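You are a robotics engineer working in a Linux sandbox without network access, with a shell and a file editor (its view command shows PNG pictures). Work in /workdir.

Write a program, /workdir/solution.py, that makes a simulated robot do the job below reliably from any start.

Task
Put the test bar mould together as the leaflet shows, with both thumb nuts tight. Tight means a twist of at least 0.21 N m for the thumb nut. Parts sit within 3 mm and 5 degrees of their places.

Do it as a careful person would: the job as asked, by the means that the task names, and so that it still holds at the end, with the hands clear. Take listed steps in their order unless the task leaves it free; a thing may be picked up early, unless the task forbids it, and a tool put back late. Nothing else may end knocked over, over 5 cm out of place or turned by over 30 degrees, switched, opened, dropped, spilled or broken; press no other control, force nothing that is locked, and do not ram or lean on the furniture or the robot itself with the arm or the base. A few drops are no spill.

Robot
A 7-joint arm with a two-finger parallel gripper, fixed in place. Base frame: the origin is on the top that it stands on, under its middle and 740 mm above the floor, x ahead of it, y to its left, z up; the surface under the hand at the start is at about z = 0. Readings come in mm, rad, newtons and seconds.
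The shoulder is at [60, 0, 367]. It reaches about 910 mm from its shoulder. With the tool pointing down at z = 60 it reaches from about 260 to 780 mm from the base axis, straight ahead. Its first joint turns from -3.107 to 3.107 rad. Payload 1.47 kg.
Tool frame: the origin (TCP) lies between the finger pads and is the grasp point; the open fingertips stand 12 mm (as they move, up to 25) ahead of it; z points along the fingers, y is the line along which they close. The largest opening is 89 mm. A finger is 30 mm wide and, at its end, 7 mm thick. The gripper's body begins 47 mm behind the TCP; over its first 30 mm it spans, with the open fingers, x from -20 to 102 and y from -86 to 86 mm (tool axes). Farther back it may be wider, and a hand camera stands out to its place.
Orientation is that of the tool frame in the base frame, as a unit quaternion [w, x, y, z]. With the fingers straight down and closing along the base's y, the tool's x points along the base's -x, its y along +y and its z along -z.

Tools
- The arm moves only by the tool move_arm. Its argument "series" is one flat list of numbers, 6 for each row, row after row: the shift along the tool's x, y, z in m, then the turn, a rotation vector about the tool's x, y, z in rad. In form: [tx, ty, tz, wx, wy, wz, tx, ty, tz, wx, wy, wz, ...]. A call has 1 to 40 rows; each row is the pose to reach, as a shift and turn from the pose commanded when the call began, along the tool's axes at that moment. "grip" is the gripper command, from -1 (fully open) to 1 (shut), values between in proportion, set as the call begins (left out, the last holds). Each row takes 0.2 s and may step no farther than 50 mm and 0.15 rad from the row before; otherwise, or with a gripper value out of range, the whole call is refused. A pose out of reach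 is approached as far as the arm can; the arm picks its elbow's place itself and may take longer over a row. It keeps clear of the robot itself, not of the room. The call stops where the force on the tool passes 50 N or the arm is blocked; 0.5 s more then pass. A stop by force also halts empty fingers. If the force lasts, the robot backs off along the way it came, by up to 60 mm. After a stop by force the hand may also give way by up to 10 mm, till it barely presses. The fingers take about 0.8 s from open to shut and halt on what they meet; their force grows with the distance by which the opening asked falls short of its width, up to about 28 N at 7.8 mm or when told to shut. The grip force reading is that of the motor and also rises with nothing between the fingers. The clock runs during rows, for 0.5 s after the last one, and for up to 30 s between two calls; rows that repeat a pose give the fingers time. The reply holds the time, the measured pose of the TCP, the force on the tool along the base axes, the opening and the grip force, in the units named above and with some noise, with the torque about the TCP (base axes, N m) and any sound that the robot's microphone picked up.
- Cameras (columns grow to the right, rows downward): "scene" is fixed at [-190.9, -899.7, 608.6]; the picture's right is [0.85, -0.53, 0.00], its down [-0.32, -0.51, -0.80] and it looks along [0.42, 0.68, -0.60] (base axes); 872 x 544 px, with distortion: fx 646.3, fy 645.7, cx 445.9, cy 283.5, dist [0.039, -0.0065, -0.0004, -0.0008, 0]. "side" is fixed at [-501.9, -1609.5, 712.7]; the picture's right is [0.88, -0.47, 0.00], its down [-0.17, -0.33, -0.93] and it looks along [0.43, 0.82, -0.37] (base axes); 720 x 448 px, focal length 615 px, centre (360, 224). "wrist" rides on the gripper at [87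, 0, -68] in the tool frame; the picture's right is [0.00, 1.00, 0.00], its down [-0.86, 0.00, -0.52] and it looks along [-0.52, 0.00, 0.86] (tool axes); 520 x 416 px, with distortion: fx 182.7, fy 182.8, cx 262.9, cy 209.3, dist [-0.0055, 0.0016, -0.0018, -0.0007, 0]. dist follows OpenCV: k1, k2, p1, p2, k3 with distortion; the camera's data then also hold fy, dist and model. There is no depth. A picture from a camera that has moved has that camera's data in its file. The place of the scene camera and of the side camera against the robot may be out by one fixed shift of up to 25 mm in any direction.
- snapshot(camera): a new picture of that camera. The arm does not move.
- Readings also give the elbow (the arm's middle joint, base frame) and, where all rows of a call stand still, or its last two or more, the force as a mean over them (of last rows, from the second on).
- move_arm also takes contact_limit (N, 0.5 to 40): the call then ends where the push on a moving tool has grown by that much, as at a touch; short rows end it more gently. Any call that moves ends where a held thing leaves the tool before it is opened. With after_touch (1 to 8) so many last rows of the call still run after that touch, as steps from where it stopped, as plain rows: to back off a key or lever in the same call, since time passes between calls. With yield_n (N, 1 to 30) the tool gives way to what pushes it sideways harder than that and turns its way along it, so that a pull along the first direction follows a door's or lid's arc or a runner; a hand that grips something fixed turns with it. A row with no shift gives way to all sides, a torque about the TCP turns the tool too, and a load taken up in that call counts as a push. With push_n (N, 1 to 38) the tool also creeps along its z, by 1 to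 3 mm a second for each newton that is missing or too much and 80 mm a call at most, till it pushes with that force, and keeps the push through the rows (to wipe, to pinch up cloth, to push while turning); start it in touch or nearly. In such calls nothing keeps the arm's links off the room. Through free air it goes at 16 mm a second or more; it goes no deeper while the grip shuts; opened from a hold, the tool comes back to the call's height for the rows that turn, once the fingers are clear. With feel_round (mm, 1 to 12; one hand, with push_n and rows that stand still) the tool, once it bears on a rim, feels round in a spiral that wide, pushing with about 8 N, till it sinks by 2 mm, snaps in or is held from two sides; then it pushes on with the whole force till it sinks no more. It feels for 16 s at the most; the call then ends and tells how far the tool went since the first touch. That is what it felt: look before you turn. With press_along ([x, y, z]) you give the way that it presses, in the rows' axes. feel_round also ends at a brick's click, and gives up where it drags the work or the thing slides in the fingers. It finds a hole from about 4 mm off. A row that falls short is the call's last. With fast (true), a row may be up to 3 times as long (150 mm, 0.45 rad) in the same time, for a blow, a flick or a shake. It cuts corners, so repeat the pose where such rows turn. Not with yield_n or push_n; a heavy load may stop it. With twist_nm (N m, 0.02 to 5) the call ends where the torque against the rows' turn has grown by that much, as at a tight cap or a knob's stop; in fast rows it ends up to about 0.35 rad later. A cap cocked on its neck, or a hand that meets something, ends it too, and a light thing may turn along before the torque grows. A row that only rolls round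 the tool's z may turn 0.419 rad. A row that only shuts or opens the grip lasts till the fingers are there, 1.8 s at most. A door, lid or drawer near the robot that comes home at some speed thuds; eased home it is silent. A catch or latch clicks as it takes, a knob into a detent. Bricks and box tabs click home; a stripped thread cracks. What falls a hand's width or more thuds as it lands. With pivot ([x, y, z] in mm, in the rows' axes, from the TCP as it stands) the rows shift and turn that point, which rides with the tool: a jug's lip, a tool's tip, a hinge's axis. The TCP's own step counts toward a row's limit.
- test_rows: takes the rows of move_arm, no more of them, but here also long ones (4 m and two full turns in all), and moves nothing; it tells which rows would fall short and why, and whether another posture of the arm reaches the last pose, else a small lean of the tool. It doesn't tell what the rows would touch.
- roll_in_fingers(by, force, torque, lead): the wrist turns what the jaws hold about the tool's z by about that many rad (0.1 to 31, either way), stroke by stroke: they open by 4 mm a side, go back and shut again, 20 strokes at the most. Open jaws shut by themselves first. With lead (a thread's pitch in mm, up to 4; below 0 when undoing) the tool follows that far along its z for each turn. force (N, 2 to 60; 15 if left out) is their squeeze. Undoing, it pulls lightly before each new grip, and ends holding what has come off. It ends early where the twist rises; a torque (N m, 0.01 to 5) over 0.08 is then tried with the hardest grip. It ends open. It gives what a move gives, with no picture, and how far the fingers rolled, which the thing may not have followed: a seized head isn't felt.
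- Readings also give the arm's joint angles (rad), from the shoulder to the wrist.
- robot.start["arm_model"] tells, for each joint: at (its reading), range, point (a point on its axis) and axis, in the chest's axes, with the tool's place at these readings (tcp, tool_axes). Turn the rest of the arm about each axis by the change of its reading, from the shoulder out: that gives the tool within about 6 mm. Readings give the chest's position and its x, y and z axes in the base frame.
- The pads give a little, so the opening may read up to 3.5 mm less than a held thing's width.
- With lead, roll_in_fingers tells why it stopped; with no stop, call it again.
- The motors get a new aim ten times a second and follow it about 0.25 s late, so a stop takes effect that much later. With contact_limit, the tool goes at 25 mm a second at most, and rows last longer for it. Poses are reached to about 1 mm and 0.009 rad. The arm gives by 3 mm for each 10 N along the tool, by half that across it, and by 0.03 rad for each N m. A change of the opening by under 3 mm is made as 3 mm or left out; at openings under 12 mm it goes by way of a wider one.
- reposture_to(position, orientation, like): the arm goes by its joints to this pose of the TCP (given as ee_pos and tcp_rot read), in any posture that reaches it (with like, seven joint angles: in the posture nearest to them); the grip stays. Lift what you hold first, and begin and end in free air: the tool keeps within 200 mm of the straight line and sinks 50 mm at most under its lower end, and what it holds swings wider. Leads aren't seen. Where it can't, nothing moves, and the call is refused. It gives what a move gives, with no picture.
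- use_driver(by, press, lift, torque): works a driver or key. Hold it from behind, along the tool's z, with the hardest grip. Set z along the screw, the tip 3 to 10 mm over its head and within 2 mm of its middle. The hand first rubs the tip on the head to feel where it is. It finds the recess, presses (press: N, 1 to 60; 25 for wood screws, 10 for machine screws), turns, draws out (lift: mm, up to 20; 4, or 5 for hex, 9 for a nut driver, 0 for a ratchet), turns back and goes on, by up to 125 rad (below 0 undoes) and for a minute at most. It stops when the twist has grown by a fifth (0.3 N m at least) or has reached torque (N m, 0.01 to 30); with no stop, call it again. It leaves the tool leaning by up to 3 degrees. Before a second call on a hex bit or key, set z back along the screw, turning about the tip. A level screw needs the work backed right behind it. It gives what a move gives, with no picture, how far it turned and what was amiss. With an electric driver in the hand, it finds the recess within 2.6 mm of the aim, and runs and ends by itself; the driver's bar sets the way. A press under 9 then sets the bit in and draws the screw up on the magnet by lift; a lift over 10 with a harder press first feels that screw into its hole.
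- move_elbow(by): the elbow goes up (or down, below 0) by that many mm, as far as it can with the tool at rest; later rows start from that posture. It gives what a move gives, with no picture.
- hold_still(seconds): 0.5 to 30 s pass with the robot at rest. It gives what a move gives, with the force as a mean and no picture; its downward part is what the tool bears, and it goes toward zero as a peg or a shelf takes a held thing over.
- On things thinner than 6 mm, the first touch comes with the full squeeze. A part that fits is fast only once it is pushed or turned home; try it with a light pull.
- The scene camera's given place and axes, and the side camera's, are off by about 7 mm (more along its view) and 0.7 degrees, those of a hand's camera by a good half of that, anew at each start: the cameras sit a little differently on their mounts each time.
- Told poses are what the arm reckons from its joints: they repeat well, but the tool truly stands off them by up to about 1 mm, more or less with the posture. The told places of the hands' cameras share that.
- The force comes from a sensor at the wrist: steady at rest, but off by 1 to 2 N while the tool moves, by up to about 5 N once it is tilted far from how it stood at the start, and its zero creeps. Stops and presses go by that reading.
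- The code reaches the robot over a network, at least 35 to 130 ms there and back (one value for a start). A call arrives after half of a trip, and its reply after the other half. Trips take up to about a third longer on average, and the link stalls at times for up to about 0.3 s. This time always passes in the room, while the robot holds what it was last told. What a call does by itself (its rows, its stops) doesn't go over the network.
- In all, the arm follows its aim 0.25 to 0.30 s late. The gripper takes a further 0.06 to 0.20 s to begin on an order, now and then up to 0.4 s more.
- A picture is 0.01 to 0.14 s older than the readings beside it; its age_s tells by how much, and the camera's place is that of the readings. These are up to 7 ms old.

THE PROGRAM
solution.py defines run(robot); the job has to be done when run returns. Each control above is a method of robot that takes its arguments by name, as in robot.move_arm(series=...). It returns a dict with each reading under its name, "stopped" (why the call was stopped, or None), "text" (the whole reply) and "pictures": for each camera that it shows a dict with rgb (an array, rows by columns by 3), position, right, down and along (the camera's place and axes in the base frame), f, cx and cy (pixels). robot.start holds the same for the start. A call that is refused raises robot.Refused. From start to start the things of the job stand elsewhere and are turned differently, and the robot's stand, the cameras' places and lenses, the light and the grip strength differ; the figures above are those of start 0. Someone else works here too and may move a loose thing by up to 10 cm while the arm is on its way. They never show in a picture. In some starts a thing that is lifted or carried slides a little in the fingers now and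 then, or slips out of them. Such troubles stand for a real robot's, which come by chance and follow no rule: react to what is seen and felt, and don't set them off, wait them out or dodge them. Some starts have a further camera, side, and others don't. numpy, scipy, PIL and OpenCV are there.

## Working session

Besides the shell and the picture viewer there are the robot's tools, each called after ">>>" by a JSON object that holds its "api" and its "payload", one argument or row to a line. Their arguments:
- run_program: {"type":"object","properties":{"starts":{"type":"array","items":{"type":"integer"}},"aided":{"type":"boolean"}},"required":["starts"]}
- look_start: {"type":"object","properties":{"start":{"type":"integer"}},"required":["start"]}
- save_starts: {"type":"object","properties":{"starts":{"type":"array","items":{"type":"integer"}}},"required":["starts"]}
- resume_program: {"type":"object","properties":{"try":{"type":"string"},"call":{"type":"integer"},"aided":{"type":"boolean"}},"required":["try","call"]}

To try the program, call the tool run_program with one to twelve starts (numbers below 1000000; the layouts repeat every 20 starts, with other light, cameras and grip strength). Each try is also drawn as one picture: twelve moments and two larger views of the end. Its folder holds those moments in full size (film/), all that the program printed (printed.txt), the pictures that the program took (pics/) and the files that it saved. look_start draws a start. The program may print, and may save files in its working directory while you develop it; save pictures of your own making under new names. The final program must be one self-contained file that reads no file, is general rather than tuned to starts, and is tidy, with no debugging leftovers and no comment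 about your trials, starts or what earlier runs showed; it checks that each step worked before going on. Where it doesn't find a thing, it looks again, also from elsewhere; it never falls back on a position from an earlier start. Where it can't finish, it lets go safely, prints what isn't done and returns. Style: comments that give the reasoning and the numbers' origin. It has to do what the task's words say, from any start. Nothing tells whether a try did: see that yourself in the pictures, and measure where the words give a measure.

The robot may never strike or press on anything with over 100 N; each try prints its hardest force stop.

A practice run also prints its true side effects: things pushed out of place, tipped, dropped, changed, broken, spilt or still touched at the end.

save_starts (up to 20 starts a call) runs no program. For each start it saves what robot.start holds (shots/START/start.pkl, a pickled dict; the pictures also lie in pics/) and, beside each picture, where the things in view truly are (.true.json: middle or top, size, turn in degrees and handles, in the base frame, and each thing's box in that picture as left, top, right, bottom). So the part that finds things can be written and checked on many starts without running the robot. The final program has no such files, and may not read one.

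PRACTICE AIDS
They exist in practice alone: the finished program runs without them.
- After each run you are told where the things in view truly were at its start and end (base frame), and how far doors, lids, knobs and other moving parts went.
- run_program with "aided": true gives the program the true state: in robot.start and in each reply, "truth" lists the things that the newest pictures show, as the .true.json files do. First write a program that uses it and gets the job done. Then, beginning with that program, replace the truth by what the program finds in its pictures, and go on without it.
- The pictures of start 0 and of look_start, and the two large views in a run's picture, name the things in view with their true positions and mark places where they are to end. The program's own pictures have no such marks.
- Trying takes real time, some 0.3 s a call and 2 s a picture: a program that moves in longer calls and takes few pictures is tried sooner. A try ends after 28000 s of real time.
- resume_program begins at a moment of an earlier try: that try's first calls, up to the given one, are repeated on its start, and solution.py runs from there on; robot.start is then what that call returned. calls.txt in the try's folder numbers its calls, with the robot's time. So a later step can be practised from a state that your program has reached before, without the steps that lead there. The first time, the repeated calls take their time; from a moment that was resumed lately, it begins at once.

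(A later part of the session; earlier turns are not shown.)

```bash
cd /workdir && cat src/c_parts.py src/f_plan.py
```

```text
# ----------------------------------------------------------------- the parts
# Sizes were measured in the hand camera's pictures. A part's frame has its
# origin in the middle of its underside and x along its length.

PLATE_TOP = 18.0
BAR_HEIGHT = 22.0
STUD_X = 77.0
DOWEL_Y = 62.0
SLOT_PITCH = 26.0
SHORT_PINS = ((40.0, -39.0), (15.0, -13.0), (-10.0, 13.0))
STUD_TOP, DOWEL_TOP, SHORT_PIN_TOP = 65.0, 53.0, 32.0
STRAP_TOP = 50.0
# A nut slips over its stud till it is this far above the strap; there its M6 thread begins.
THREAD_LENGTH, THREAD_PITCH = 6.0, 1.0
HOLDER_FLOOR, HOLDER_PITCH = 11.5, 32.0


def line(start, end, depth=0.0, spacing=4.0):
    """Edge samples, as rows of place, direction and the depth of the side face below."""
    start, way = np.array(start, float), np.subtract(end, start, dtype=float)
    length = np.linalg.norm(way)
    count = max(2, round(length / spacing))
    margin = min(2.0, length * 0.36) / length
    shares = np.linspace(margin, 1 - margin, count)[:, None]
    return np.c_[start + shares * way, np.tile(way / length, (count, 1)), np.full(count, depth)]


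def ring(x, y, z, radius, count=14, depth=0.0):
    a = np.arange(count) * 2 * PI / count
    return np.c_[x + radius * np.cos(a), y + radius * np.sin(a), np.full(count, z),
                 -np.sin(a), np.cos(a), np.zeros(count), np.full(count, depth)]


def outline(corners, z, depth, spacing=4.0):
    """The edges of a top face, counter-clockwise, so that outside is to their right."""
    return np.vstack([line((*a, z), (*b, z), depth, spacing)
                      for a, b in zip(corners, corners[1:] + corners[:1])])


def oblong(x, y):
    return [(-x, -y), (x, -y), (x, y), (-x, y)]


def uprights(x, y, low, high, spacing=4.0):
    return np.vstack([line((*c, low), (*c, high), 0, spacing) for c in oblong(x, y)])


def three_holes(z, radius):
    return np.vstack([ring(x, 0, z, radius) for x in (-DOWEL_Y, 0, DOWEL_Y)])


def moved(edges, frame):
    return np.c_[carry(frame, edges[:, :3]), edges[:, 3:6] @ frame[:3, :3].T, edges[:, 6]]


class Shape:
    """A kind of thing. edges: what to see (the first group is searched for).
    solids: boxes to avoid. period: the turn after which it is the same again.
    colour: ranges for tint(). width, opening: the fingers on it and round it.
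    depths, offsets: where they may take it, below its top and off its middle."""

    def __init__(self, name, edges, solids, period, colour=None, width=0.0, opening=0.0, depths=(), offsets=()):
        self.name, self.edges, self.solids, self.period = name, np.vstack(edges), solids, period
        self.sketch = edges[0][::1 + len(edges[0]) // 80]
        self.radius = np.hypot(*self.sketch[:, :2].T).max()
        self.colour, self.width, self.opening, self.depths = colour, width, opening, depths
        self.offsets = [0] + [sign * offset for offset in offsets for sign in (1, -1)]
        self.length, self.height = 2 * solids[0, 0, 0], highest(solids[:1])
        self.kind, self.size = self, (max(self.length, width), width, self.height)

    def alike(self, places):
        """Some (cost, pose) places, each also with the turns that leave the shape the same."""
        return [(cost, at @ pose(yaw=k * self.period)) for cost, at in places for k in range(round(2 * PI / self.period))]


class Tipped(Shape):
    """A part that has fallen over. Held across its y, a quarter turn that takes its
    +x end down leaves it in the stance `onto`, whose frame in its own is `turn`.
    With `crosswise`, the fingers have to change sides there."""

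    def __init__(self, name, onto, period, depths, offsets=(), crosswise=False, marks=(), edges=None, solids=None):
        length, (width, height) = onto.size[2], onto.size[:2][::1 if crosswise else -1]
        x, y = length / 2, width / 2
        if edges is None:
            # The long parts' edges are slightly rounded, and so show 0.2 mm farther in.
            shown, spacing = ((x, y), 3) if onto.kind is BLOCK else ((x - 0.2, y - 0.2), 4)
            edges = [outline(oblong(*shown), height, height, spacing), *marks]
            if height > 15:
                edges += [outline(oblong(*shown), 0, 0), uprights(*shown, 0, height)]
            solids = boxes((-x, x, -y, y, 0, height))
        super().__init__(name, edges, solids, period, onto.colour, width, width + 11, depths, offsets)
        self.kind, self.onto, self.size = onto.kind, onto, (length, width, height)
        self.turn = pose(x, 0, height / 2) @ tilted(-PI / 2) @ pose(yaw=crosswise * PI / 2)


def assembled(parts):
    """The plate as one shape with the (shape, seat) parts that are in place. Only
    bars and straps sit snugly enough for their edges to tell where it is."""
    mould = copy.copy(PLATE)
    for shape, seat in parts:
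        mould.solids = joined(mould.solids, seat @ shape.solids)
        if shape in (BAR, STRAP):
            mould.edges = np.vstack([mould.edges, moved(shape.edges, seat)])
    return mould


def slotted_outline():
    corners = [(-74.8, -17), (74.8, -17), (74.8, 16.3)]
    for x in np.arange(2, -3, -1) * SLOT_PITCH:
        corners += [(x + 4.2, 16.3), (x + 4.2, 11), (x - 4.2, 11), (x - 4.2, 16.3)]
    return corners + [(-74.8, 16.3)]


def pin_boxes(places, top):
    return boxes(*[(x - 3, x + 3, y - 3, y + 3, PLATE_TOP, top) for x, y in places])


STUDS = [(x, 0) for x in (-STUD_X, STUD_X)]
DOWELS = list(itertools.product((-STUD_X, STUD_X), (-DOWEL_Y, DOWEL_Y)))
# Against the beige table, steel is a little blue; so are the dividers, and lighter too.
GREY, CREAM = ((-0.14, 0.03), (0.04, 0.25)), ((-0.14, 0.05), (0.0, 0.2), (0.0, 2))
BLUE, RED, BRASS = ((-2, -0.2), (0.3, 2)), ((0.45, 3), (-0.4, 0.3)), ((-0.08, 0.3), (-1.2, -0.2))
# Colours that tell a part by themselves: the hue (the angle from redder towards bluer), its
# spread and the least strength. The nearest other colour, the wooden holder's, has a hue of -0.9.
VIVID = {BLUE: (2.3, 0.5, 0.4), RED: (0.0, 0.45, 0.35), BRASS: (-1.5, 0.35, 0.27)}
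PLATE = Shape("base plate", [outline(oblong(105, 80), PLATE_TOP, PLATE_TOP)],
              joined(boxes((-105, 105, -80, 80, 0, PLATE_TOP)), pin_boxes(STUDS, STUD_TOP),
                     pin_boxes(DOWELS, DOWEL_TOP), pin_boxes(SHORT_PINS, SHORT_PIN_TOP)), PI, GREY)
BAR = Shape("end bar", [outline(slotted_outline(), BAR_HEIGHT, BAR_HEIGHT), three_holes(BAR_HEIGHT, 3.5)],
            boxes((-74.8, 74.8, -17, 16.3, 0, BAR_HEIGHT)), 2 * PI, GREY, 34, 46, (18, 12), (8, 16, 26, 40))
STRAP = Shape("clamp strap", [outline(oblong(74.8, 17), 10, 10), three_holes(10, 3.7)],
              boxes((-74.8, 74.8, -17, 17, 0, 10)), PI, BLUE, 34, 46, (8.3,), (8, 16, 26, 40, 55))
DIVIDER = Shape("divider", [outline(oblong(65, 2.9), 22, 22), uprights(65, 2.9, 5, 22, 6),
                            line((-65, -2, 0), (-65, 2, 0)), line((65, -2, 0), (65, 2, 0))],
                boxes((-65, 65, -2.9, 2.9, 0, 22)), PI, CREAM, 6, 15, (12, 7), (7, 21, 32, 45, 56))
BLOCK = Shape("stop block", [outline(oblong(9, 9), 38, 38, 3), outline(oblong(9, 9), 0, 0, 3), uprights(9, 9, 0, 38)],
              boxes((-9, 9, -9, 9, 0, 38)), PI / 2, RED, 18, 30, (13.5, 9, 28), (4, 7))
NUT = Shape("thumb nut", [ring(0, 0, 18, 13.35, 28, 12), ring(0, 0, 18, 2.9)],
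            boxes((-12, 12, -12, 12, 0, 18)), PI / 6, BRASS, 27, 40, (12, 16))
HOLDER = Shape("divider holder", [outline(oblong(50, 85), 19, 19)],
               boxes((-50, 50, -85, 85, 0, HOLDER_FLOOR), (-50, -40, -85, 85, 0, 19), (40, 50, -85, 85, 0, 19)), PI)
# Any straight edge in the room resembles one divider, but not the row in the holder.
IN_HOLDER = [pose(0, k * HOLDER_PITCH, HOLDER_FLOOR) for k in (0, -1, 1, -2, 2)]
ROW = Shape("row of dividers", [np.vstack([moved(edges, at) for at in IN_HOLDER]) for edges in (DIVIDER.sketch, DIVIDER.edges[len(DIVIDER.sketch):])],
            joined(*[at @ DIVIDER.solids for at in IN_HOLDER]), PI, CREAM)
# The leaflet is a 420 x 306 mm card that leans back at 60 degrees on a 193 mm
# foot; its origin is in the middle of its lower edge, y away from the reader.
LEAFLET_FACE = tilted(0, PI / 3)
LEAFLET_CORNERS = carry(LEAFLET_FACE, [(-210, 0, 0), (210, 0, 0), (210, 306, 0), (-210, 306, 0)])
LEAFLET = Shape("leaflet", [np.vstack([line(a, b, 0, 20 if a[2] == b[2] else 35) for a, b in
                                       zip(LEAFLET_CORNERS, np.roll(LEAFLET_CORNERS, 1, 0))])],
                joined(LEAFLET_FACE @ boxes((-210, 210, 0, 306, -3, 0)), boxes((-180, 180, 95, 195, 0, 150))),
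                2 * PI)


def on_its_side(shape):
    """The hand can't roll a long part about its length, so that takes two turns,
    by way of standing it on end."""
    on_end = Tipped(shape.name + " on end", shape, PI, [shape.length / 2 + more for more in (15, -5, -25)])
    return Tipped(shape.name + " on its side", on_end, PI, [min(shape.width, 20) - less for less in (1, 2, 3)],
                  (10, 20, 32, 45), crosswise=True)


def across(x, z, edges):
    """Level edges, stood up across a lying part's axis."""
    return moved(edges, pose(x, 0, z) @ tilted(PI / 2))


# A block's lower end shows by its hole, and by a seam 16 mm from it.
LYING_BLOCK = Tipped("lying stop block", BLOCK, 2 * PI, (16.5, 12, 8), (4, 8),
                     marks=[across(19, 9, ring(0, 0, 0, 3.3)), across(3, 9, outline(oblong(9, 9), 0, 0, 2))])
UPTURNED_BLOCK = Tipped("upturned stop block", LYING_BLOCK, PI / 2, (34, 26, 14), marks=[ring(0, 0, 38, 3.3)])
# A nut is a head, 27 by 12 mm, on a collar, 14 by 6 mm.
LYING_NUT = Tipped("thumb nut on its rim", NUT, 2 * PI, (23, 20), (3,),
                   edges=[np.vstack([across(x, 13.5, ring(0, 0, 0, r, round(2 * r))) for x, r in rings])
                          for rings in ([(-9, 13.5), (3, 13.5), (9, 7)], [(-9, 3.2), (9, 3.2)])],
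                   solids=boxes((-9, 3, -11, 11, 2.5, 24.5), (-9, 3, -3, 3, 0, 27), (3, 9, -6, 6, 7.5, 19.5)))
UPTURNED_NUT = Tipped("upturned thumb nut", LYING_NUT, PI / 6, (11, 9),
                      edges=[ring(0, 0, 12, 13.5, 28, 12), ring(0, 0, 18, 7, 14, 6), ring(0, 0, 18, 3.2)],
                      solids=boxes((-12, 12, -12, 12, 0, 12), (-6, 6, -6, 6, 12, 18)))
# The ways in which each kind can come to lie after a fall.
STANCES = {**{shape: [shape, on_its_side(shape)] for shape in (BAR, DIVIDER, STRAP)},
           BLOCK: [BLOCK, LYING_BLOCK, UPTURNED_BLOCK], NUT: [NUT, LYING_NUT, UPTURNED_NUT]}
# The pitch at which a stance can also rest: a nut leaning on its rim and collar.
LEANING = {LYING_NUT: [math.atan2(6, 6.5)]}
# Where else a thing may be when its outline fits roughly: the other way round, or
# the dividers with one edge taken for the other.
MISTAKES = {BAR: [pose(yaw=PI)], LYING_BLOCK: [pose(yaw=PI)], ROW: [pose(0, y) for y in (-6, -3, 3, 6)]}


class Part:
    """A thing at a pose."""

    def __init__(self, shape, at):
        self.shape, self.at = shape, at

    @property
    def solids(self):
        return self.at @ self.shape.solids


def solids_of(parts):
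    return joined(*[part.solids for part in parts])


def seats():
    """The leaflet's steps: each shape with its seats in the plate's frame. The
    bars' slots (their +y side) face the middle."""
    ends = [(STUD_X, PI / 2), (-STUD_X, -PI / 2)]
    on_bars = PLATE_TOP + BAR_HEIGHT
    return [(BAR, [pose(x, 0, PLATE_TOP, yaw) for x, yaw in ends]),
            (DIVIDER, [pose(0, k * SLOT_PITCH, PLATE_TOP) for k in range(-2, 3)]),
            (BLOCK, [pose(x, y, PLATE_TOP) for x, y in SHORT_PINS]),
            (STRAP, [pose(x, 0, on_bars, yaw) for x, yaw in ends]),
            (NUT, [pose(x, 0, STRAP_TOP) for x, _ in ends])]


# ------------------------------------------------------------------ planning

# (cost, pitch) of the hand on a part: upright is best.
PITCHES = [(8 * pitch ** 2, pitch) for pitch in (0, 0.15, -0.15, 0.3, -0.3, 0.5, -0.5, 0.7, -0.7, 0.9, -0.9)]
# For a quarter turn, the hand leans one way to take the part and the other way to put
# it down. It can lean farther, and sees more, with the camera on its upper side.
LEANS = [(0, 1.0), (0.3, 0.85), (0.5, 1.12), (0.8, 0.7), (0.8, -0.57), (1.2, -0.72), (1.3, -0.45), (1.5, -0.1), (1.5, 0)]
# Points on a finger's pad, from the middle of its tip.
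PAD = np.array([(x, 0, -z) for x in range(-15, 16) for z in range(25)], float)

# The part, its pose as the hold sees it, the tool's pose in its frame, and
# the pose in the plate's frame to bring it to.
Plan = collections.namedtuple("Plan", "part start hold goal")


@functools.lru_cache(maxsize=None)
def holds(shape, turning):
    """The ways to hold a shape, as (cost, tool pose in its frame): deep and in the middle is best."""
    found, half_length = [], shape.size[0] / 2
    behind_pads = np.array([box for box in hand_boxes(shape.width) if box[2, 3] < -20])
    for (rank, depth), offset, (cost, pitch) in itertools.product(enumerate(shape.depths), shape.offsets,
                                                                  LEANS if turning else PITCHES):
        # A pitched fingertip leads with a corner; what counts is where the pad bears.
        tips = pointing_down(0, 0, shape.height - depth + 15 * abs(math.sin(pitch)), PI * (turning and pitch <= 0), pitch)
        points = carry(tips, PAD)
        shift = shape.solids[0, 0, 3] + offset - points[points[:, 2] < shape.height, 0].mean()
        if turning:
            # The pads must not stand out beyond the end that goes down.
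            shift = min(shift, half_length - 1.5 - points[:, 0].max())
        hold = shifted(tips, x=shift) @ pose(z=-tip_ahead(shape.width))
        cost += 0.6 * rank + (offset / (0.2 * shape.length)) ** 2
        if turning:
            # The pads' area on the part; a nut offers only its middle half. The longer
            # the part, the more it takes to keep it from swinging.
            flat = (0.5 if shape.kind is NUT else 1, 1, 1)
            bite = (np.abs(carry(inverse(shape.solids[0]), points + [shift, 0, 0])) < flat).all(1).sum()
            if bite < 0.65 * shape.size[0] or clearance(hold @ behind_pads, shape.solids) < 2:
                continue
            found.append((cost + 30 / bite, hold))
        else:
            # A part that is not the same after a half turn can be held from either end.
            found += [(cost, pose(yaw=turn) @ hold) for turn in ((0, PI) if shape.period > PI else (0,))]
    return found


def backed_off(tool):
    """The pose 25 mm higher from which open fingers get round a part: not straight
    above if the part leans, since they have to move along its sides."""
    up = np.array([0, 0, 1]) - tool[2, 1] * tool[:3, 1]
    return shifted(tool, *(25 * up / np.linalg.norm(up)))


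class Planner:
    """Chooses how to take a part so that it can also be put where it belongs."""

    def __init__(self, arm, scene):
        self.arm, self.scene = arm, scene
        self.shunned = []  # tool poses at which something went wrong

    def effort(self, tool, hand, others, *onward):
        """The cost of coming down to a tool pose and going on from there; infinite
        if the hand would touch something or the arm can't do it."""
        if lowest(tool @ hand) < 0.5 or lowest(tool @ joined(BODY, CAMERA)) < 6:
            return math.inf
        entry = backed_off(tool)
        top = at_height(entry, hand, max(self.scene.headroom() + 25, lowest(entry @ hand)))
        way = [tool, blend(tool, entry, 0.5), entry, blend(entry, top, 0.3), top] + steps_through([tool, *onward], 40, 0.3)
        gap = min(min(clearance(t @ hand, others, 6), clearance(t @ hand, stand_boxes(t), 6) - 0.5) for t in way)
        if gap < 1:
            return math.inf
        failed = sum(distance(tool, other) < 20 and angle_between(tool, other) < 0.2 for other in self.shunned)
        return ((6 - gap) / 3) ** 2 + self.arm.strain(top, tool, *onward) + 4 * failed

    def best_places(self, shape, places, frame, hold, others):
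        """Of some places (cost, pose in a frame) for a shape, those that are easiest to reach with a hold."""
        hand, rated = hand_boxes(shape.opening, shape.width), []
        options = [(cost + self.arm.strain(frame @ at @ hold), cost, at) for cost, at in places
                   if clearance(frame @ at @ hold @ hand, others, 2) >= 1]
        # The strain at the place itself is quick to reckon, and the effort is never less.
        for least, cost, at in sorted(options, key=lambda option: option[0]):
            if least < min([effort + 1 for effort, _ in rated], default=math.inf):
                rated.append((cost + self.effort(frame @ at @ hold, hand, others), at))
        return sorted((pair for pair in rated if pair[0] < math.inf), key=lambda pair: pair[0])[:2]

    def choose(self, parts, goals, turning=False):
        """The cheapest plan that takes one of some like parts to one of the goals
        (cost, pose in the plate's frame), or None: a best-first search."""
        shape, scene = parts[0].shape, self.scene
        order, refused = itertools.count(), set()

        def allowed(tool):
            if tool.tobytes() in refused or not self.arm.allows(tool):
                refused.add(tool.tobytes())
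            return tool.tobytes() not in refused

        def with_goal(plan):
            return [(more, plan._replace(goal=goal)) for more, goal in
                    self.best_places(shape, goals, scene.plate.at, plan.hold, scene.around(*parts))]

        def with_part(plan):
            return [(more, plan._replace(part=part, start=start)) for part in parts for more, start in
                    self.best_places(shape, shape.alike([(0, part.at)]), np.eye(4), plan.hold, scene.around(part))]

        # A plan is filled in step by step: the hold, then the end that offers less choice.
        queue = sorted((cost, next(order), Plan(None, None, hold, None)) for cost, hold in holds(shape, turning))
        while queue:
            cost, _, plan = heapq.heappop(queue)
            steps = []
            if plan.goal is None and (plan.part or len(goals) <= 12):
                steps = with_goal(plan)
            elif plan.part is None:
                steps = with_part(plan)
            elif allowed(scene.plate.at @ plan.goal @ plan.hold) and allowed(plan.start @ plan.hold):
                print('plan %.1f' % cost, shape.name, show(plan.start), six(inverse(pointing_down(0, 0, 0, 0)) @ plan.hold), show(plan.goal), len(refused))  #dev
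                return plan
            for more, step in steps:
                heapq.heappush(queue, (cost + more, next(order), step))
        return None

    def spare_places(self, part, turning=False):
        """Free places on the table to set a part down at, turned or as it is, as goals.
        Best are those with room for a leaning hand, at an easy reach and near."""
        scene, spots, costs = self.scene, [], []
        others = joined(FOOT, SLAB, scene.around(part))
        for spot in itertools.product(range(0, 700, 25), range(-600, 600, 25)):
            reach = math.hypot(*(spot - SHOULDER[:2]))
            if 250 < reach < 620 and cv2.pointPolygonTest(self.arm.table, spot, True) > 10:
                room = clearance(pose(*spot) @ boxes((-1, 1, -1, 1, 0, 100)), others, 130)
                spots.append(spot)
                costs.append(abs(reach - 420) / 100 + ((130 - room) / 50) ** 2 + math.hypot(*(spot - part.at[:2, 3])) / 400)
        shape, turn = (part.shape.onto, inverse(part.shape.turn)) if turning else (part.shape, np.eye(4))
        places = [(cost + self.next_turn(shape, at, others), inverse(scene.plate.at) @ at @ turn)
                  for spot, cost in zip(*thinned(np.array(spots), np.array(costs), 70, 5))
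                  for at in (pose(*spot, 0, yaw) for yaw in np.arange(8) * PI / 4) if clearance(at @ shape.solids, others) > 20]
        return [place for place in places if place[0] < math.inf]

    def next_turn(self, shape, at, others):
        """What it would cost to take a part from a pose for the next turn that it needs."""
        if not isinstance(shape, Tipped):
            return 0
        hand, hold = hand_boxes(shape.opening), min(holds(shape, True), key=lambda pair: pair[0])[1]
        return min(self.effort(at @ pose(yaw=yaw) @ hold, hand, others) for yaw in ((0,) if shape.period > PI else (0, PI)))

    def shifts(self, part):
        """Ways to slide a part, as (cost, shift): to where it has room round it and is within reach."""
        # What it rests on is no obstacle.
        body, found = shifted(part.solids, z=3), []
        others = joined(FOOT, self.scene.solids(part))
        others = others[[clearance(body, box[None]) > -1 for box in others]]
        least = min(2, clearance(body, others)) - 0.5
        for length, way in itertools.product((15, 35, 60, 110, 170), np.arange(16) * PI / 8):
            shift = length * np.array([math.cos(way), math.sin(way)])
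            end, rooms = part.at[:2, 3] + shift, [clearance(shifted(body, *step), others) for step in np.linspace(shift, 0 * shift, 8)]
            reach = math.hypot(*(end - SHOULDER[:2]))
            if min(rooms) > least and cv2.pointPolygonTest(self.arm.table, end.tolist(), True) > -15:
                found.append((length / 100 + ((30 - rooms[0]) / 8) ** 2 + max(0, reach - 630, 230 - reach) / 10
                              + max(0, 25 - clearance(shifted(body, *shift, 50), SLAB)) / 4, shift))
        return sorted(found, key=lambda pair: pair[0])[:4]

    def drag(self, part):
        """For a part that the fingers can't take where it lies: the pose, in its frame, of
        the shut fingers on its top, and the shift to draw it by. They may lean, with a
        corner on it, to reach farther."""
        hand, others, options = hand_boxes(0), self.scene.around(part), []
        out = part.at[:2, 3] - SHOULDER[:2]
        for (cost, shift), share, pitch, turn in itertools.product(
                self.shifts(part), (0, 0.35, -0.35, 0.6, -0.6), (0, 0.4, 0.7, 0.9, 1.05), np.arange(4) * PI / 2):
            tool = (pointing_down(*carry(part.solids[0], [share, 0, 1]), math.atan2(out[1], out[0]) + turn, pitch)
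                    @ pose(15 * (pitch > 0), 0, -tip_ahead(0)))
            options.append((cost + 3 * share ** 2 + pitch + self.effort(tool, hand, others, shifted(tool, *shift)), tool, shift))
        for cost, tool, shift in sorted(options, key=lambda option: option[0]):
            if cost < math.inf and self.arm.allows(tool):
                return inverse(part.at) @ tool, shift
        raise Setback("the fingers can't get at the %s" % part.shape.name)

    def stroke(self, seat):
        """The tool poses between which to roll a nut: upright, with the fingertips 3 mm
        over its seat, and as far apart as the arm has room for."""
        hand, others, options = hand_boxes(NUT.opening), self.scene.solids(), []
        for yaw, length in itertools.product(np.arange(12) * PI / 6, (2.8, 2.0, 1.2)):
            start = self.scene.plate.at @ seat @ pointing_down(0, 0, 3 + tip_ahead(NUT.width), yaw)
            end = start @ pose(yaw=length)
            options.append((self.effort(start, hand, others, end) - length, start, end))
        for cost, start, end in sorted(options, key=lambda option: option[0]):
            # Near its column, the robot wants more room for the camera at some headings.
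            if cost < math.inf and all(map(self.arm.allows, [start, *steps_through([start, end], 1, 0.35)])):
                print('stroke %.1f' % cost, show(start), show(end))  #dev
                return start, end
        raise Setback("the hand has no room to turn the nut")
```

```bash
cd /workdir && cat src/b_robot.py
```

```text
# ----------------------------------------------------------------- the robot

SHOULDER = np.array([60.0, 0.0, 367.0])
# Link lengths as robot.start["arm_model"] gives them: shoulder to elbow, elbow
# to wrist, wrist to TCP, each in the frame of the joint before it.
UPPER_ARM = np.array([52.5, 0.0, 293.0])
FOREARM = np.array([-77.5, 0.0, 342.5])
WRIST_TO_TCP = np.array([-76.0, 0.0, 247.0])
# The stand's slab overhangs the table, and a post rises from its back corner.
SLAB = boxes((-140, 139, -131, 218, 68, 100))
POST_AT = np.array([-105.0, 185.0])
FOREARM_BOX = boxes((-130, -25, -55, 55, 0, 392))
FOREARM_AXIS = np.linspace(FOREARM * [1, 0, 0.25], FOREARM, 4)
FULL_OPENING = 89.0
# The opening may read this much less than a held thing's width.
PAD_GIVE = 3.5
# The gripper's outline in the tool frame, as test_rows reckons with it.
BODY = boxes((-24, 24, -52, 52, -72, -47), (-38, 38, -53, 53, -160, -72),
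             (-56, -38, -18, 18, -128, -72), (-48, 48, -48, 48, -295, -160))
CAMERA = boxes((68, 109, -16, 16, -105, -60), (38, 90, -8, 8, -130, -85))


def tip_ahead(opening):
    """How far the fingertips stand ahead of the TCP: they swing on 55 mm links,
    from 12 mm when fully open to 25 mm."""
    return math.sqrt(55 ** 2 - (opening / 2 - 9) ** 2) - 30.0


def finger_boxes(opening):
    half, tip, spans = opening / 2, tip_ahead(opening), []
    for side in (-1, 1):
        spans += [(-15, 15, side * half, side * (half + 8), tip - 7, tip),
                  (-15, 15, side * half, side * (half + 13), -10, tip - 7),
                  (-15, 15, side * half, side * (half + 21), -20, -10),
                  (-17, 17, side * half * 0.8, side * (40 + 0.27 * opening), -30, -20),
                  (-17, 17, side * half * 0.6, side * (55 + 0.38 * opening), -100, -30)]
    return boxes(*spans)


def hand_boxes(*openings):
    return joined(BODY, CAMERA, *map(finger_boxes, openings))


def stand_boxes(tool):
    """The slab, and the arm's round column as a box that faces the tool."""
    towards = math.atan2(tool[1, 3], tool[0, 3] - SHOULDER[0])
    return joined(SLAB, pose(*SHOULDER[:2], 0, towards) @ boxes((-60, 66, -52, 52, 100, 440)))


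def about(axis, angles):
    """Rotation matrices about y (axis 1) or z (axis 2) for an array of angles."""
    angles = np.asarray(angles, float)
    i, j = (axis + 1) % 3, (axis + 2) % 3
    out = np.zeros(angles.shape + (3, 3))
    out[..., axis, axis] = 1
    out[..., i, i] = out[..., j, j] = np.cos(angles)
    out[..., j, i] = np.sin(angles)
    out[..., i, j] = -np.sin(angles)
    return out


def forward(q):
    """Poses of the tool and of the forearm (at the elbow) for rows of joint angles."""
    upper = about(2, q[:, 0]) @ about(1, q[:, 1]) @ about(2, q[:, 2])
    fore = upper @ about(1, q[:, 3])
    wrist = fore @ about(2, q[:, 4]) @ about(1, q[:, 5])
    tool, forearm = np.tile(np.eye(4), (2, len(q), 1, 1))
    forearm[:, :3, :3], forearm[:, :3, 3] = fore, SHOULDER + upper @ UPPER_ARM
    tool[:, :3, :3] = wrist @ about(2, q[:, 6] + PI)
    tool[:, :3, 3] = forearm[:, :3, 3] + fore @ FOREARM + wrist @ WRIST_TO_TCP
    return tool, forearm


def postures(tool, limits, fixtures):
    """All postures that reach a tool pose with the forearm clear of some fixtures, and a cost
    for each. The last joint is the free one: given its angle, the other six follow in closed form."""
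    q7 = np.arange(limits[6, 0], limits[6, 1], 0.02)
    wrist = tool[:3, :3] @ about(2, -q7 - PI)
    span = tool[:3, 3] - wrist @ WRIST_TO_TCP - SHOULDER
    upper_len, fore_len = np.linalg.norm(UPPER_ARM), np.linalg.norm(FOREARM)
    bend = ((span ** 2).sum(1) - upper_len ** 2 - fore_len ** 2) / (2 * upper_len * fore_len)
    q4 = np.arccos(np.clip(bend, -1, 1)) + math.acos(UPPER_ARM @ FOREARM / (upper_len * fore_len))
    in_fore = about(1, -q4) @ UPPER_ARM + FOREARM
    in_wrist = np.einsum('nij,ni->nj', wrist, span)
    sine = -in_wrist[:, 1] / in_fore[:, 0]
    real = (np.abs(bend) < 1) & (np.abs(sine) < 1)
    found = []
    for q5 in (np.arcsin(np.clip(sine, -1, 1)), PI - np.arcsin(np.clip(sine, -1, 1))):
        q6 = (np.arctan2(in_fore[:, 0] * np.cos(q5), in_fore[:, 2])
              - np.arctan2(in_wrist[:, 0], in_wrist[:, 2]))
        upper = wrist @ about(1, -q6) @ about(2, -q5) @ about(1, -q4)
        for sign in (1, -1):
            found.append(np.c_[np.arctan2(sign * upper[:, 1, 2], sign * upper[:, 0, 2]),
                               sign * np.arccos(np.clip(upper[:, 2, 2], -1, 1)),
                               np.arctan2(sign * upper[:, 2, 1], -sign * upper[:, 2, 0]),
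                               q4, q5, q6, q7][real])
    q = (np.concatenate(found) + PI) % (2 * PI) - PI
    room = np.minimum(q - limits[:, 0], limits[:, 1] - q)
    q, room = q[room.min(1) > 0.045], room[room.min(1) > 0.045]
    forearms = forward(q)[1]
    elbow = forearms[:, :3, 3]
    to_fixtures = distances(elbow[:, None] + FOREARM_AXIS @ forearms[:, :3, :3].transpose(0, 2, 1), fixtures).min(1)
    bulge = SHOULDER + 75 * np.c_[-np.sin(q[:, 0]), np.cos(q[:, 0]), np.zeros(len(q))]
    housing = carry(tool, [(0, 0, z) for z in (-130, -210, -290)])
    to_housing = np.linalg.norm(bulge[:, None] - housing, axis=2).min(1)
    # Wanted: room in every joint, little twist, the shoulder's bulge away from the
    # wrist, room for the forearm (60 mm thick round its axis, 100 at its motors), and
    # the elbow high, clear of the post and not swung back (a wall may be near).
    cost = (np.maximum(0, 1 - room / [0.3, 0.3, 0.3, 0.15, 0.3, 0.3, 0.35]) ** 2 @ [3, 3, 3, 10, 3, 3, 3]
            + 0.5 * q[:, 2] ** 2 + 0.08 * q[:, 4] ** 2 + (np.maximum(0, 180 - to_housing) / 22) ** 2
            + (np.maximum(0, 120 - to_fixtures) / 18) ** 2 + (np.maximum(0, 430 - elbow[:, 2]) / 70) ** 2
            + (np.maximum(0, 190 - np.linalg.norm(elbow[:, :2] - POST_AT, axis=1)) / 40) ** 2
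            + 3 * np.maximum(0, -q[:, 1] - 0.5) ** 2 + 4 * np.maximum(0, 0.45 - q[:, 3]) + 1.5 * (q[:, 5] < 0))
    usable = (cost < cost.min(initial=math.inf) + 15) & (to_fixtures > 60)
    return q[usable], cost[usable]


def postures_along(tools, limits, fixtures):
    """The postures for the first of some tool poses, each with the highest cost that
    it meets in going straight on through the others. On a straight line the robot
    moves its joints as little as it can, so each step leads to the nearest posture."""
    first, cost = postures(tools[0], limits, fixtures)
    q = first
    for tool in steps_through(tools, 28, 0.4):
        further, strain = postures(tool, limits, fixtures)
        if not len(further) or not len(first):
            return first[:0], cost[:0]
        leaps = cdist(q, further)
        nearest = leaps.argmin(1)
        # A leap means a singular posture or a joint at its end.
        q, cost = further[nearest], np.maximum(cost, strain[nearest] + (np.maximum(0, leaps.min(1) - 0.45) / 0.18) ** 2)
    return first, cost


def sweep(start, end):
    return np.linspace(start, end, int(np.abs(end - start).max() / 0.08) + 3)


def thinned(q, cost, spacing, most):
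    """The cheapest of some postures that lie a spacing apart, and their costs."""
    chosen, left = [], cost.copy()
    while len(chosen) < most and (left < math.inf).any():
        chosen.append(left.argmin())
        left[np.abs(q - q[chosen[-1]]).max(1) < spacing] = math.inf
    return q[chosen], cost[chosen]


class Trip:
    """Finds a way through free air, as joint sweeps from posture to posture. Close to
    its column the arm is folded tight and can't turn the wrist over, so the way may
    have to lead out and back. In case a load slips, it is kept level, low and over the table."""

    # What a radian of each joint counts for in a way's length.
    WEIGHTS = np.array([1.2, 1.2, 0.8, 1.0, 0.7, 0.8, 0.4])

    def __init__(self, arm, obstacles):
        self.arm, self.obstacles, self.carried, self.loaded = arm, obstacles, arm.carried(), len(arm.load) > 0
        self.refused, self.random = np.zeros((0, 7)), np.random.default_rng(0)

    def gap(self, tool):
        return clearance(tool @ self.carried, joined(self.obstacles, stand_boxes(tool)), 12)

    def overhang(self, tool):
        """How far the tool is outside the area that is known to be table."""
        return -cv2.pointPolygonTest(self.arm.table, tool[:2, 3].tolist(), True) if self.loaded else 0

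    def clear(self, tools):
        """Whether a path of tool poses keeps 8 mm off everything, or as far as at its
        ends. From an end that seems to be inside something, it has 40 mm to get out."""
        needs = np.full(len(tools), 8.0)
        for end in tools[[0, -1]]:
            gap, away = self.gap(end), np.linalg.norm(tools[:, :3, 3] - end[:3, 3], axis=1)
            needs = np.minimum(needs, gap - 1 + max(0, -gap) * away / 40)
        return all(self.gap(tool) > need for tool, need in zip(tools[1:-1], needs[1:-1]))

    def passable(self, start, end):
        path = sweep(start, end)
        tools, forearms = forward(path)
        lean, height = np.arccos(np.clip(-tools[:, 2, 2], -1, 1)), tools[:, 2, 3]
        overhang = np.maximum(0, [self.overhang(tool) for tool in tools])
        limits = (0.2, 40, 20) if self.loaded else (0.7, 200, 1)
        return (all(values.max() < values[[0, -1]].max() + limit for values, limit in zip((lean, height, overhang), limits))
                and cdist(path[1:], self.refused, "chebyshev").min(initial=1) > 0.15
                and clearance(forearms @ FOREARM_BOX, self.obstacles, 1) > 0 and self.clear(tools))

    def stations(self, goal, count, spread):
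        """Postures scattered round the way to a goal, and their costs."""
        ends = [self.arm.aim, goal]
        tilts = [inverse(levelled(end)) @ end for end in ends]
        polar = np.array([(math.hypot(x, y), math.atan2(y, x), lowest(end @ self.carried))
                          for end in ends for x, y in [end[:2, 3] - SHOULDER[:2]]])
        for share, yaw, noise in zip(*self.random.random((2, count)), self.random.normal(0, spread, (count, 3))):
            radius, bearing, height = (1 - share) * polar[0] + share * polar[1]
            place = pose(*SHOULDER[:2], 0, bearing) @ pose(radius + noise[0] + spread / 2, noise[1], 0, 2 * PI * yaw)
            lift = abs(noise[2]) / (4 if self.loaded else 1)
            tool = at_height(place @ blend(*tilts, share), self.carried, height + lift)
            if self.overhang(tool) < 20 and self.gap(tool) > 10:
                q, cost = thinned(*postures(tool, self.arm.limits, self.arm.fixtures), 0.6, 8)
                yield from zip(q, cost + self.loaded * lift / 15)

    def shortest(self, q, cost, ends):
        """The best path from the first of some postures to one of the next `ends`, or
        None. A sweep between neighbours is checked only when a path needs it."""
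        near = cKDTree(q * self.WEIGHTS).query(q * self.WEIGHTS, min(22, len(q)))[1]
        pairs = np.vstack([np.c_[np.repeat(near[:, 0], near.shape[1]), near.ravel()], [(0, k + 1) for k in range(ends)]])
        first, second = np.unique(np.sort(pairs), axis=0).T
        lengths = 0.1 + np.linalg.norm((q[first] - q[second]) * self.WEIGHTS, axis=1) * (1 + 0.1 * (cost[first] + cost[second]))
        graph, passed = csr_matrix((lengths, (first, second)), (len(q), len(q))), set()
        for _ in range(200):
            totals, before = dijkstra(graph, directed=False, indices=0, return_predecessors=True)
            path = [1 + np.argmin((totals + 2 * cost)[1:ends + 1])]
            if totals[path[0]] == math.inf:
                break
            while path[0]:
                path.insert(0, before[path[0]])
            for edge in (tuple(sorted(pair)) for pair in zip(path, path[1:])):
                if edge not in passed and not self.passable(*q[list(edge)]):
                    graph[edge] = math.inf
                    break
                passed.add(edge)
            else:
                return list(q[path])
        return None

    def plan(self, line):
        """The postures to go through to the start of a line of poses, or None. The
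        search begins with direct sweeps to the best postures, and widens."""
        ends, strain = self.arm.choices(line)
        strain[cdist(ends, self.refused, "chebyshev").min(1, initial=1) < 0.2] = math.inf
        ends, strain = thinned(ends, strain, 0.35, 16)
        stations = []
        for count, spread, leeway in ((0, 0, 0.7), (80, 35, 1.5), (160, 70, 3), (320, 120, 6)) if len(ends) else ():
            stations += self.stations(line[0], count, spread)
            good = [pair for pair in zip(ends, strain) if pair[1] < strain[0] + leeway]
            path = self.shortest(*map(np.array, zip((self.arm.joints, 0.0), *good, *stations)), len(good))
            if path:
                # Corners are cut where a longer sweep is clear too.
                kept = [0]
                while kept[-1] < len(path) - 1:
                    kept.append(next(k for k in range(len(path) - 1, 0, -1)
                                     if k == kept[-1] + 1 or self.passable(path[kept[-1]], path[k])))
                if count: print('trip', count, len(path), len(kept), '%.1f' % (strain[np.abs(ends - path[-1]).sum(1).argmin()] - strain[0]))  #dev
                return [path[k] for k in kept[1:]]
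        return None


class Arm:
    """Moves in the base frame. `aim` is the pose last commanded, `tool` the one read,
    `load` the boxes of what is held, in the tool frame, and `width` its width.
    `shunned` lists postures from which the arm could not go on. `table` is the
    outline of what is known to be table, `fixtures` the boxes that the forearm may meet."""

    def __init__(self, robot):
        self.robot = robot
        self.limits = np.array(robot.start["arm_model"]["range"], float)
        self.load, self.width, self.shunned, self.table, self.fixtures = boxes(), 0.0, [], None, SLAB
        self.read(robot.start)
        self.aim = self.tool

    def read(self, reply):
        self.tool = np.eye(4)
        self.tool[:3, :3] = Rotation.from_quat(np.roll(reply["tcp_rot"], -1)).as_matrix()
        self.tool[:3, 3] = reply["ee_pos"]
        self.joints = np.array(reply["joint angles"], float)
        self.force = np.array(reply["force"], float)
        self.torque = np.array(reply["torque"], float)
        self.opening = reply["finger_gap"]
        self.stopped = reply["stopped"]
        self.text = reply["text"]  #dev
        if self.has_lost_load():
            self.aim = self.tool
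            raise Setback("the part has left the fingers")

    def has_lost_load(self):
        return self.opening < self.width - PAD_GIVE

    def carried(self):
        return joined(hand_boxes(self.opening), self.load)

    def series(self, rows):
        units = [1e-3, 1e-3, 1e-3, 1, 1, 1]
        return [float(v) for row in rows for v in untwist(inverse(self.aim) @ row) * units]

    def move(self, *goals, step=30.0, turn=0.13, opening=None, **options):
        """Straight lines through the goals, a step or a turn every 0.2 s; True if
        nothing stopped the call."""
        rows = steps_through([self.aim, *goals], step, turn)
        if opening is not None:
            options["grip"] = float(np.clip(1 - 2 * opening / FULL_OPENING, -1, 1))
        # A call's rows are turns from its start, which have to keep under half a turn.
        most = min(36, int(3.1 / turn))
        while rows:
            now, rows = rows[:most], rows[most:]
            self.read(self.robot.move_arm(series=self.series(now), **options))
            if self.stopped:
                self.aim = self.aim_after_stop(now[-1])
                return False
            self.aim = now[-1]
            # A row that falls short ends the call without a stop.
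            if distance(self.aim, self.tool) > 6 or angle_between(self.aim, self.tool) > 0.05:
                print('SHORT', self.joints.round(2), self.text[self.text.find('elbow') + 27:][:150])  #dev
                # If instead it gave way to something, which takes 20 N, the aim stands.
                if np.linalg.norm(self.force) < 12:
                    self.aim = self.tool
                    self.shunned.append(self.joints)
                raise Setback("the arm fell short of a pose")
        return True

    def aim_after_stop(self, goal):
        way = goal[:3, 3] - self.aim[:3, 3]
        if "row's line" not in self.stopped or np.linalg.norm(way) < 0.01:
            return self.tool
        return blend(self.aim, goal, way @ (self.tool[:3, 3] - self.aim[:3, 3]) / (way @ way))

    def grip(self, opening):
        self.move(self.aim, opening=opening)

    def feel(self, radius, push):
        """Press straight down and feel round for a hole."""
        self.read(self.robot.move_arm(series=[0.0] * 18, push_n=push, feel_round=radius,
                                      press_along=(-self.aim[2, :3]).tolist()))
        self.aim = self.tool

    def strain(self, *tools):
        """The cost of the best posture for going straight through some poses;
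        infinite if one is out of reach."""
        return postures_along(tools, self.limits, self.fixtures)[1].min(initial=math.inf)

    def verdict(self, *goals):
        return self.robot.test_rows(series=self.series(goals))["text"]

    def can_move(self, *goals):
        """The robot's own word on whether it gets there in straight lines."""
        return "every row is in reach" in self.verdict(*goals)

    def allows(self, tool):
        """Its word on whether some posture holds this pose clear of itself."""
        verdict = self.verdict(tool)
        return "every row is in reach" in verdict or "another posture" in verdict

    def choices(self, line):
        """The postures to begin a line of poses with, and their costs."""
        q, cost = postures_along(line, self.limits, self.fixtures)
        for joints in self.shunned:
            cost[np.abs(q - joints)[:, :6].max(1) < 0.6] += 6
        return q, cost

    def travel(self, obstacles, goal, *onward):
        """Go through free air, and arrive in a posture from which the arm can go
        straight on through the onward poses."""
        line, trip = [goal, *onward], Trip(self, obstacles)
        q, cost = self.choices(line)
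        # A short way is gone straight, if the present posture is about as good as any.
        if (len(q) and distance(self.aim, goal) < 60 and angle_between(self.aim, goal) < 0.2
                and cost[np.linalg.norm(q - self.joints, axis=1).argmin()] < cost.min() + 2 and self.slide(trip, line)):
            return
        for _ in range(8):
            path = trip.plan(line)
            if path is None:
                break
            if all(self.follow(trip, posture) for posture in path):
                if not onward or self.can_move(*onward):
                    return
                print('SHUN', self.joints.round(1), self.verdict(*onward)[30:130])  #dev
                self.shunned.append(self.joints)
                trip.refused = np.vstack([trip.refused, path[-1]])
            elif distance(self.aim, goal) < 120 and self.slide(trip, line):
                return
        print('joints', self.joints.round(2))  #dev
        raise Setback("no clear way to %s" % goal[:3, 3].round())

    def slide(self, trip, line):
        """Go straight to the start of a line, if that is clear and the robot says that it can go on."""
        tools = np.array([blend(self.aim, line[0], share) for share in np.linspace(0, 1, 9)])
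        return trip.clear(tools) and self.can_move(*line) and self.move(line[0], step=15)

    def follow(self, trip, posture):
        """Sweep to a posture in pieces, so that the robot keeps to the way that was
        checked; False if it refuses one. With a load, it takes no piece that tips
        the tool by over 0.35 rad. A piece lasts about a second, so loaded ones are
        kept to 55 mm: a part that falls at that pace doesn't tumble far."""
        path = np.linspace(self.joints, posture, 200)
        tools = forward(path)[0]
        tipping, length = (np.linalg.norm(np.diff(row, axis=0), axis=1) for row in (tools[:, 2, :3], tools[:, :3, 3]))
        pace = np.abs((path[1] - path[0]) * Trip.WEIGHTS).max() / (0.6 if trip.loaded else 1.5)
        progress = np.cumsum(np.maximum(np.maximum(tipping / 0.3, pace), trip.loaded * length / 55))
        count = math.ceil(progress[-1])
        for k in [*np.searchsorted(progress, progress[-1] * np.arange(1, count) / count) + 1, -1]:
            try:
                self.go(tools[k], path[k])
            except self.robot.Refused:
                trip.refused = np.vstack([trip.refused, path[k]])
                return False
        return True

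    def go(self, goal, posture):
        turn = np.roll(Rotation.from_matrix(goal[:3, :3]).as_quat(), 1)
        self.read(self.robot.reposture_to(position=goal[:3, 3].tolist(), orientation=turn.tolist(),
                                          like=posture.tolist()))
        self.aim = self.tool if self.stopped else goal
        if self.stopped:
            raise Setback("stopped on the way: %s" % self.stopped)
```

```bash
cd /workdir && cat dev_stand.py && cat dev_drop.py && cat lg.sh && cat ed.py
```

```text
def tru(job, tilt=45):
    r = job.robot.snapshot(camera='scene')
    return sorted([t for t in r['truth'] if 'divider strip' in t['name'] and t['centre'][1] > -200 and abs(t['centre'][2] - 29) > 1], key=lambda t: -t['centre'][0])[0]
def say(job, tag):
    t = tru(job); print('  ', tag, t['centre'], t['yaw'], t['tilt'], 'o %.1f' % job.arm.opening, job.arm.force, bool(job.arm.stopped), '%.1f' % job.robot.time); return t
def run(robot):
    job = Job(robot); arm, sc, pl = job.arm, job.scene, job.planner; FLAT = STANCES[DIVIDER][1]; sc.lost = []; n = 0; END = FLAT.onto
    global holds; _holds = holds
    H = [(0, pointing_down(8, 0, 0.9 + 15 * math.sin(1.0), 0, 1.0) @ pose(z=-tip_ahead(22)))]
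    holds = lambda shape, turning: H if shape is FLAT and turning else _holds(shape, turning)
    for trial in range(8):
        try:
            t = tru(job); sc.loose = [p for p in sc.loose if not isinstance(p.shape, Tipped)]; sc.lost = []
            part = Part(FLAT, pose(*t['centre'][:2], 0, math.radians(t['yaw']))); sc.loose.append(part); arm.grip(FLAT.opening)
            plan = pl.choose([part], pl.spare_places(part, True), True)
            if not plan: job.drag(part); continue
            job.take(plan); at = sc.plate.at @ plan.goal; foot = at @ FLAT.turn
            LEAN, FAST = [(0.06, False), (0.06, True), (0.03, False), (0.09, False)][n % 4]; n += 1
            corner = at @ pose(65, 0, 6); stand = corner @ tilted(LEAN) @ inverse(corner) @ at @ job.hold
            axis = pose(*(corner @ tilted(LEAN) @ inverse(corner) @ at @ pose(0, 0, 3))[:2, 3])
            arcs = [[axis @ pose(yaw=s * a) @ inverse(axis) @ stand for a in np.linspace(0, PI / 2, 7)] for s in (1, -1)]
            arc = min(arcs, key=lambda arc: arm.strain(*arc[::2])); print('strain', [round(arm.strain(*a[::2]), 1) for a in arcs], LEAN, FAST)
            job.travel(*arc[::2]); arm.move(shifted(stand, z=25), step=15)
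            short = job.lower(shifted(stand, z=-2), LIGHT_TOUCH); say(job, 'stood %.1f' % short)
            dz = (arm.aim - stand)[2, 3] + 0.5; arc = [shifted(a, z=dz) for a in arc]; arm.move(arc[0])
            job.note_hold(None)
            arm.move(*arc[1:], turn=0.3 if FAST else 0.14, opening=24.5, **({'fast': True} if FAST else {})); say(job, 'yawed')
            arm.grip(0); t = say(job, 'shut'); job.robot.snapshot(camera='wrist')
            if abs(arm.opening - 6) < 2: print('OK'); arm.move(shifted(arm.aim, z=3) @ tilted(0, 0.1))
            arm.grip(60); job.robot.hold_still(seconds=1); job.rise(); arm.move(shifted(arm.aim, z=50))
        except (Setback, robot.Refused) as e:
            print('TA', e); job.note_hold(None); arm.grip(35); job.get_clear()

import zlib
INJ = dict(k=None, rg=None, seen=set())
P_DROP, P_TILT, SEED = {BAR: 0.15, DIVIDER: 0.25, BLOCK: 0.5, STRAP: 0.5, NUT: 0.6}, 0.4, 0
_take, _go = _Job.take, Arm.go
def take(self, plan):
    rg = INJ['rg'] = INJ['rg'] or np.random.default_rng(SEED + zlib.crc32(np.array(self.robot.start['ee_pos']).tobytes()))
    n = len(self.scene.placed); INJ['k'] = None; INJ['job'] = self
    if n not in INJ['seen'] and rg.random() < P_DROP[plan.part.shape.kind]:
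        INJ['k'] = rg.uniform(0, 1) * distance(plan.start, self.scene.plate.at @ plan.goal); INJ['to'] = self.scene.plate.at @ plan.goal
    INJ['seen'].add(n); _take(self, plan)
def go(self, goal, posture):
    _go(self, goal, posture)
    if self.width and INJ['k'] is not None and np.linalg.norm((self.aim @ inverse(INJ['job'].hold) - INJ['to'])[:2, 3]) < max(INJ['k'], 60):
        INJ['k'] = None; rg = INJ['rg']; back = self.aim; kind = INJ['job'].held.shape; t = (0, 0)
        if rg.random() < P_TILT:
            t = (rg.uniform(0, 0.9) * (kind.length < 50), rg.choice([-1, 1]) * rg.uniform(0.25, 0.8))
            aim = at_height(back @ tilted(*t), self.carried(), 88)
            if clearance(aim @ self.carried(), joined(stand_boxes(aim), INJ['job'].scene.obstacles())) > 10 and self.can_move(aim, back): self.move(aim)
            else: t = (0, 0)
        print('inject', kind.name, np.round(t, 2), (self.aim @ inverse(INJ['job'].hold))[:3, 3].round(), 'in plate', (inverse(INJ['job'].scene.plate.at) @ self.aim @ inverse(INJ['job'].hold))[:2, 3].round())
        self.grip(self.width + 14); self.move(back); self.grip(0)
_Job.take, Arm.go = take, go
#!/bin/bash
# condensed log: lg.sh RUN [from-time]
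awk -v T=${2:-0} '/^== /{t=substr($NF~/^@/?$NF:$(NF-1),2)+0; if(t>=T) on=1} on' runs/$1/log.txt | grep -v "^OFF\|^== rec\|^spot\|^confirm \(0.[89]\|1\)\|^trip\|^plate\|^hand\|^REF\|^grip 2[67]\|^sits.* \(0.[789].\|1.00\)$" | sed 's/Trying again/TA/; s/0\.000/0/g; s/-0\.00 /0 /g; s/0\.00 /0 /g' | cut -c1-${W:-190}
A,B,C,D,E,F,G=['/workdir/src/'+n for n in ('a_geom.py','b_robot.py','c_parts.py','d_see.py','e_scene.py','f_plan.py','g_job.py')]
def sub(f,a,b,n=1):
    s=open(f).read(); assert s.count(a)>=1,(f,a); assert n==0 or s.count(a)==n,(f,a,s.count(a)); open(f,'w').write(s.replace(a,b))
def between(f,a,b,new):
    s=open(f).read(); assert s.count(a)==1,(a,s.count(a)); i=s.index(a); j=s.index(b,i+1) if b else len(s); open(f,'w').write(s[:i]+new+s[j:])
```

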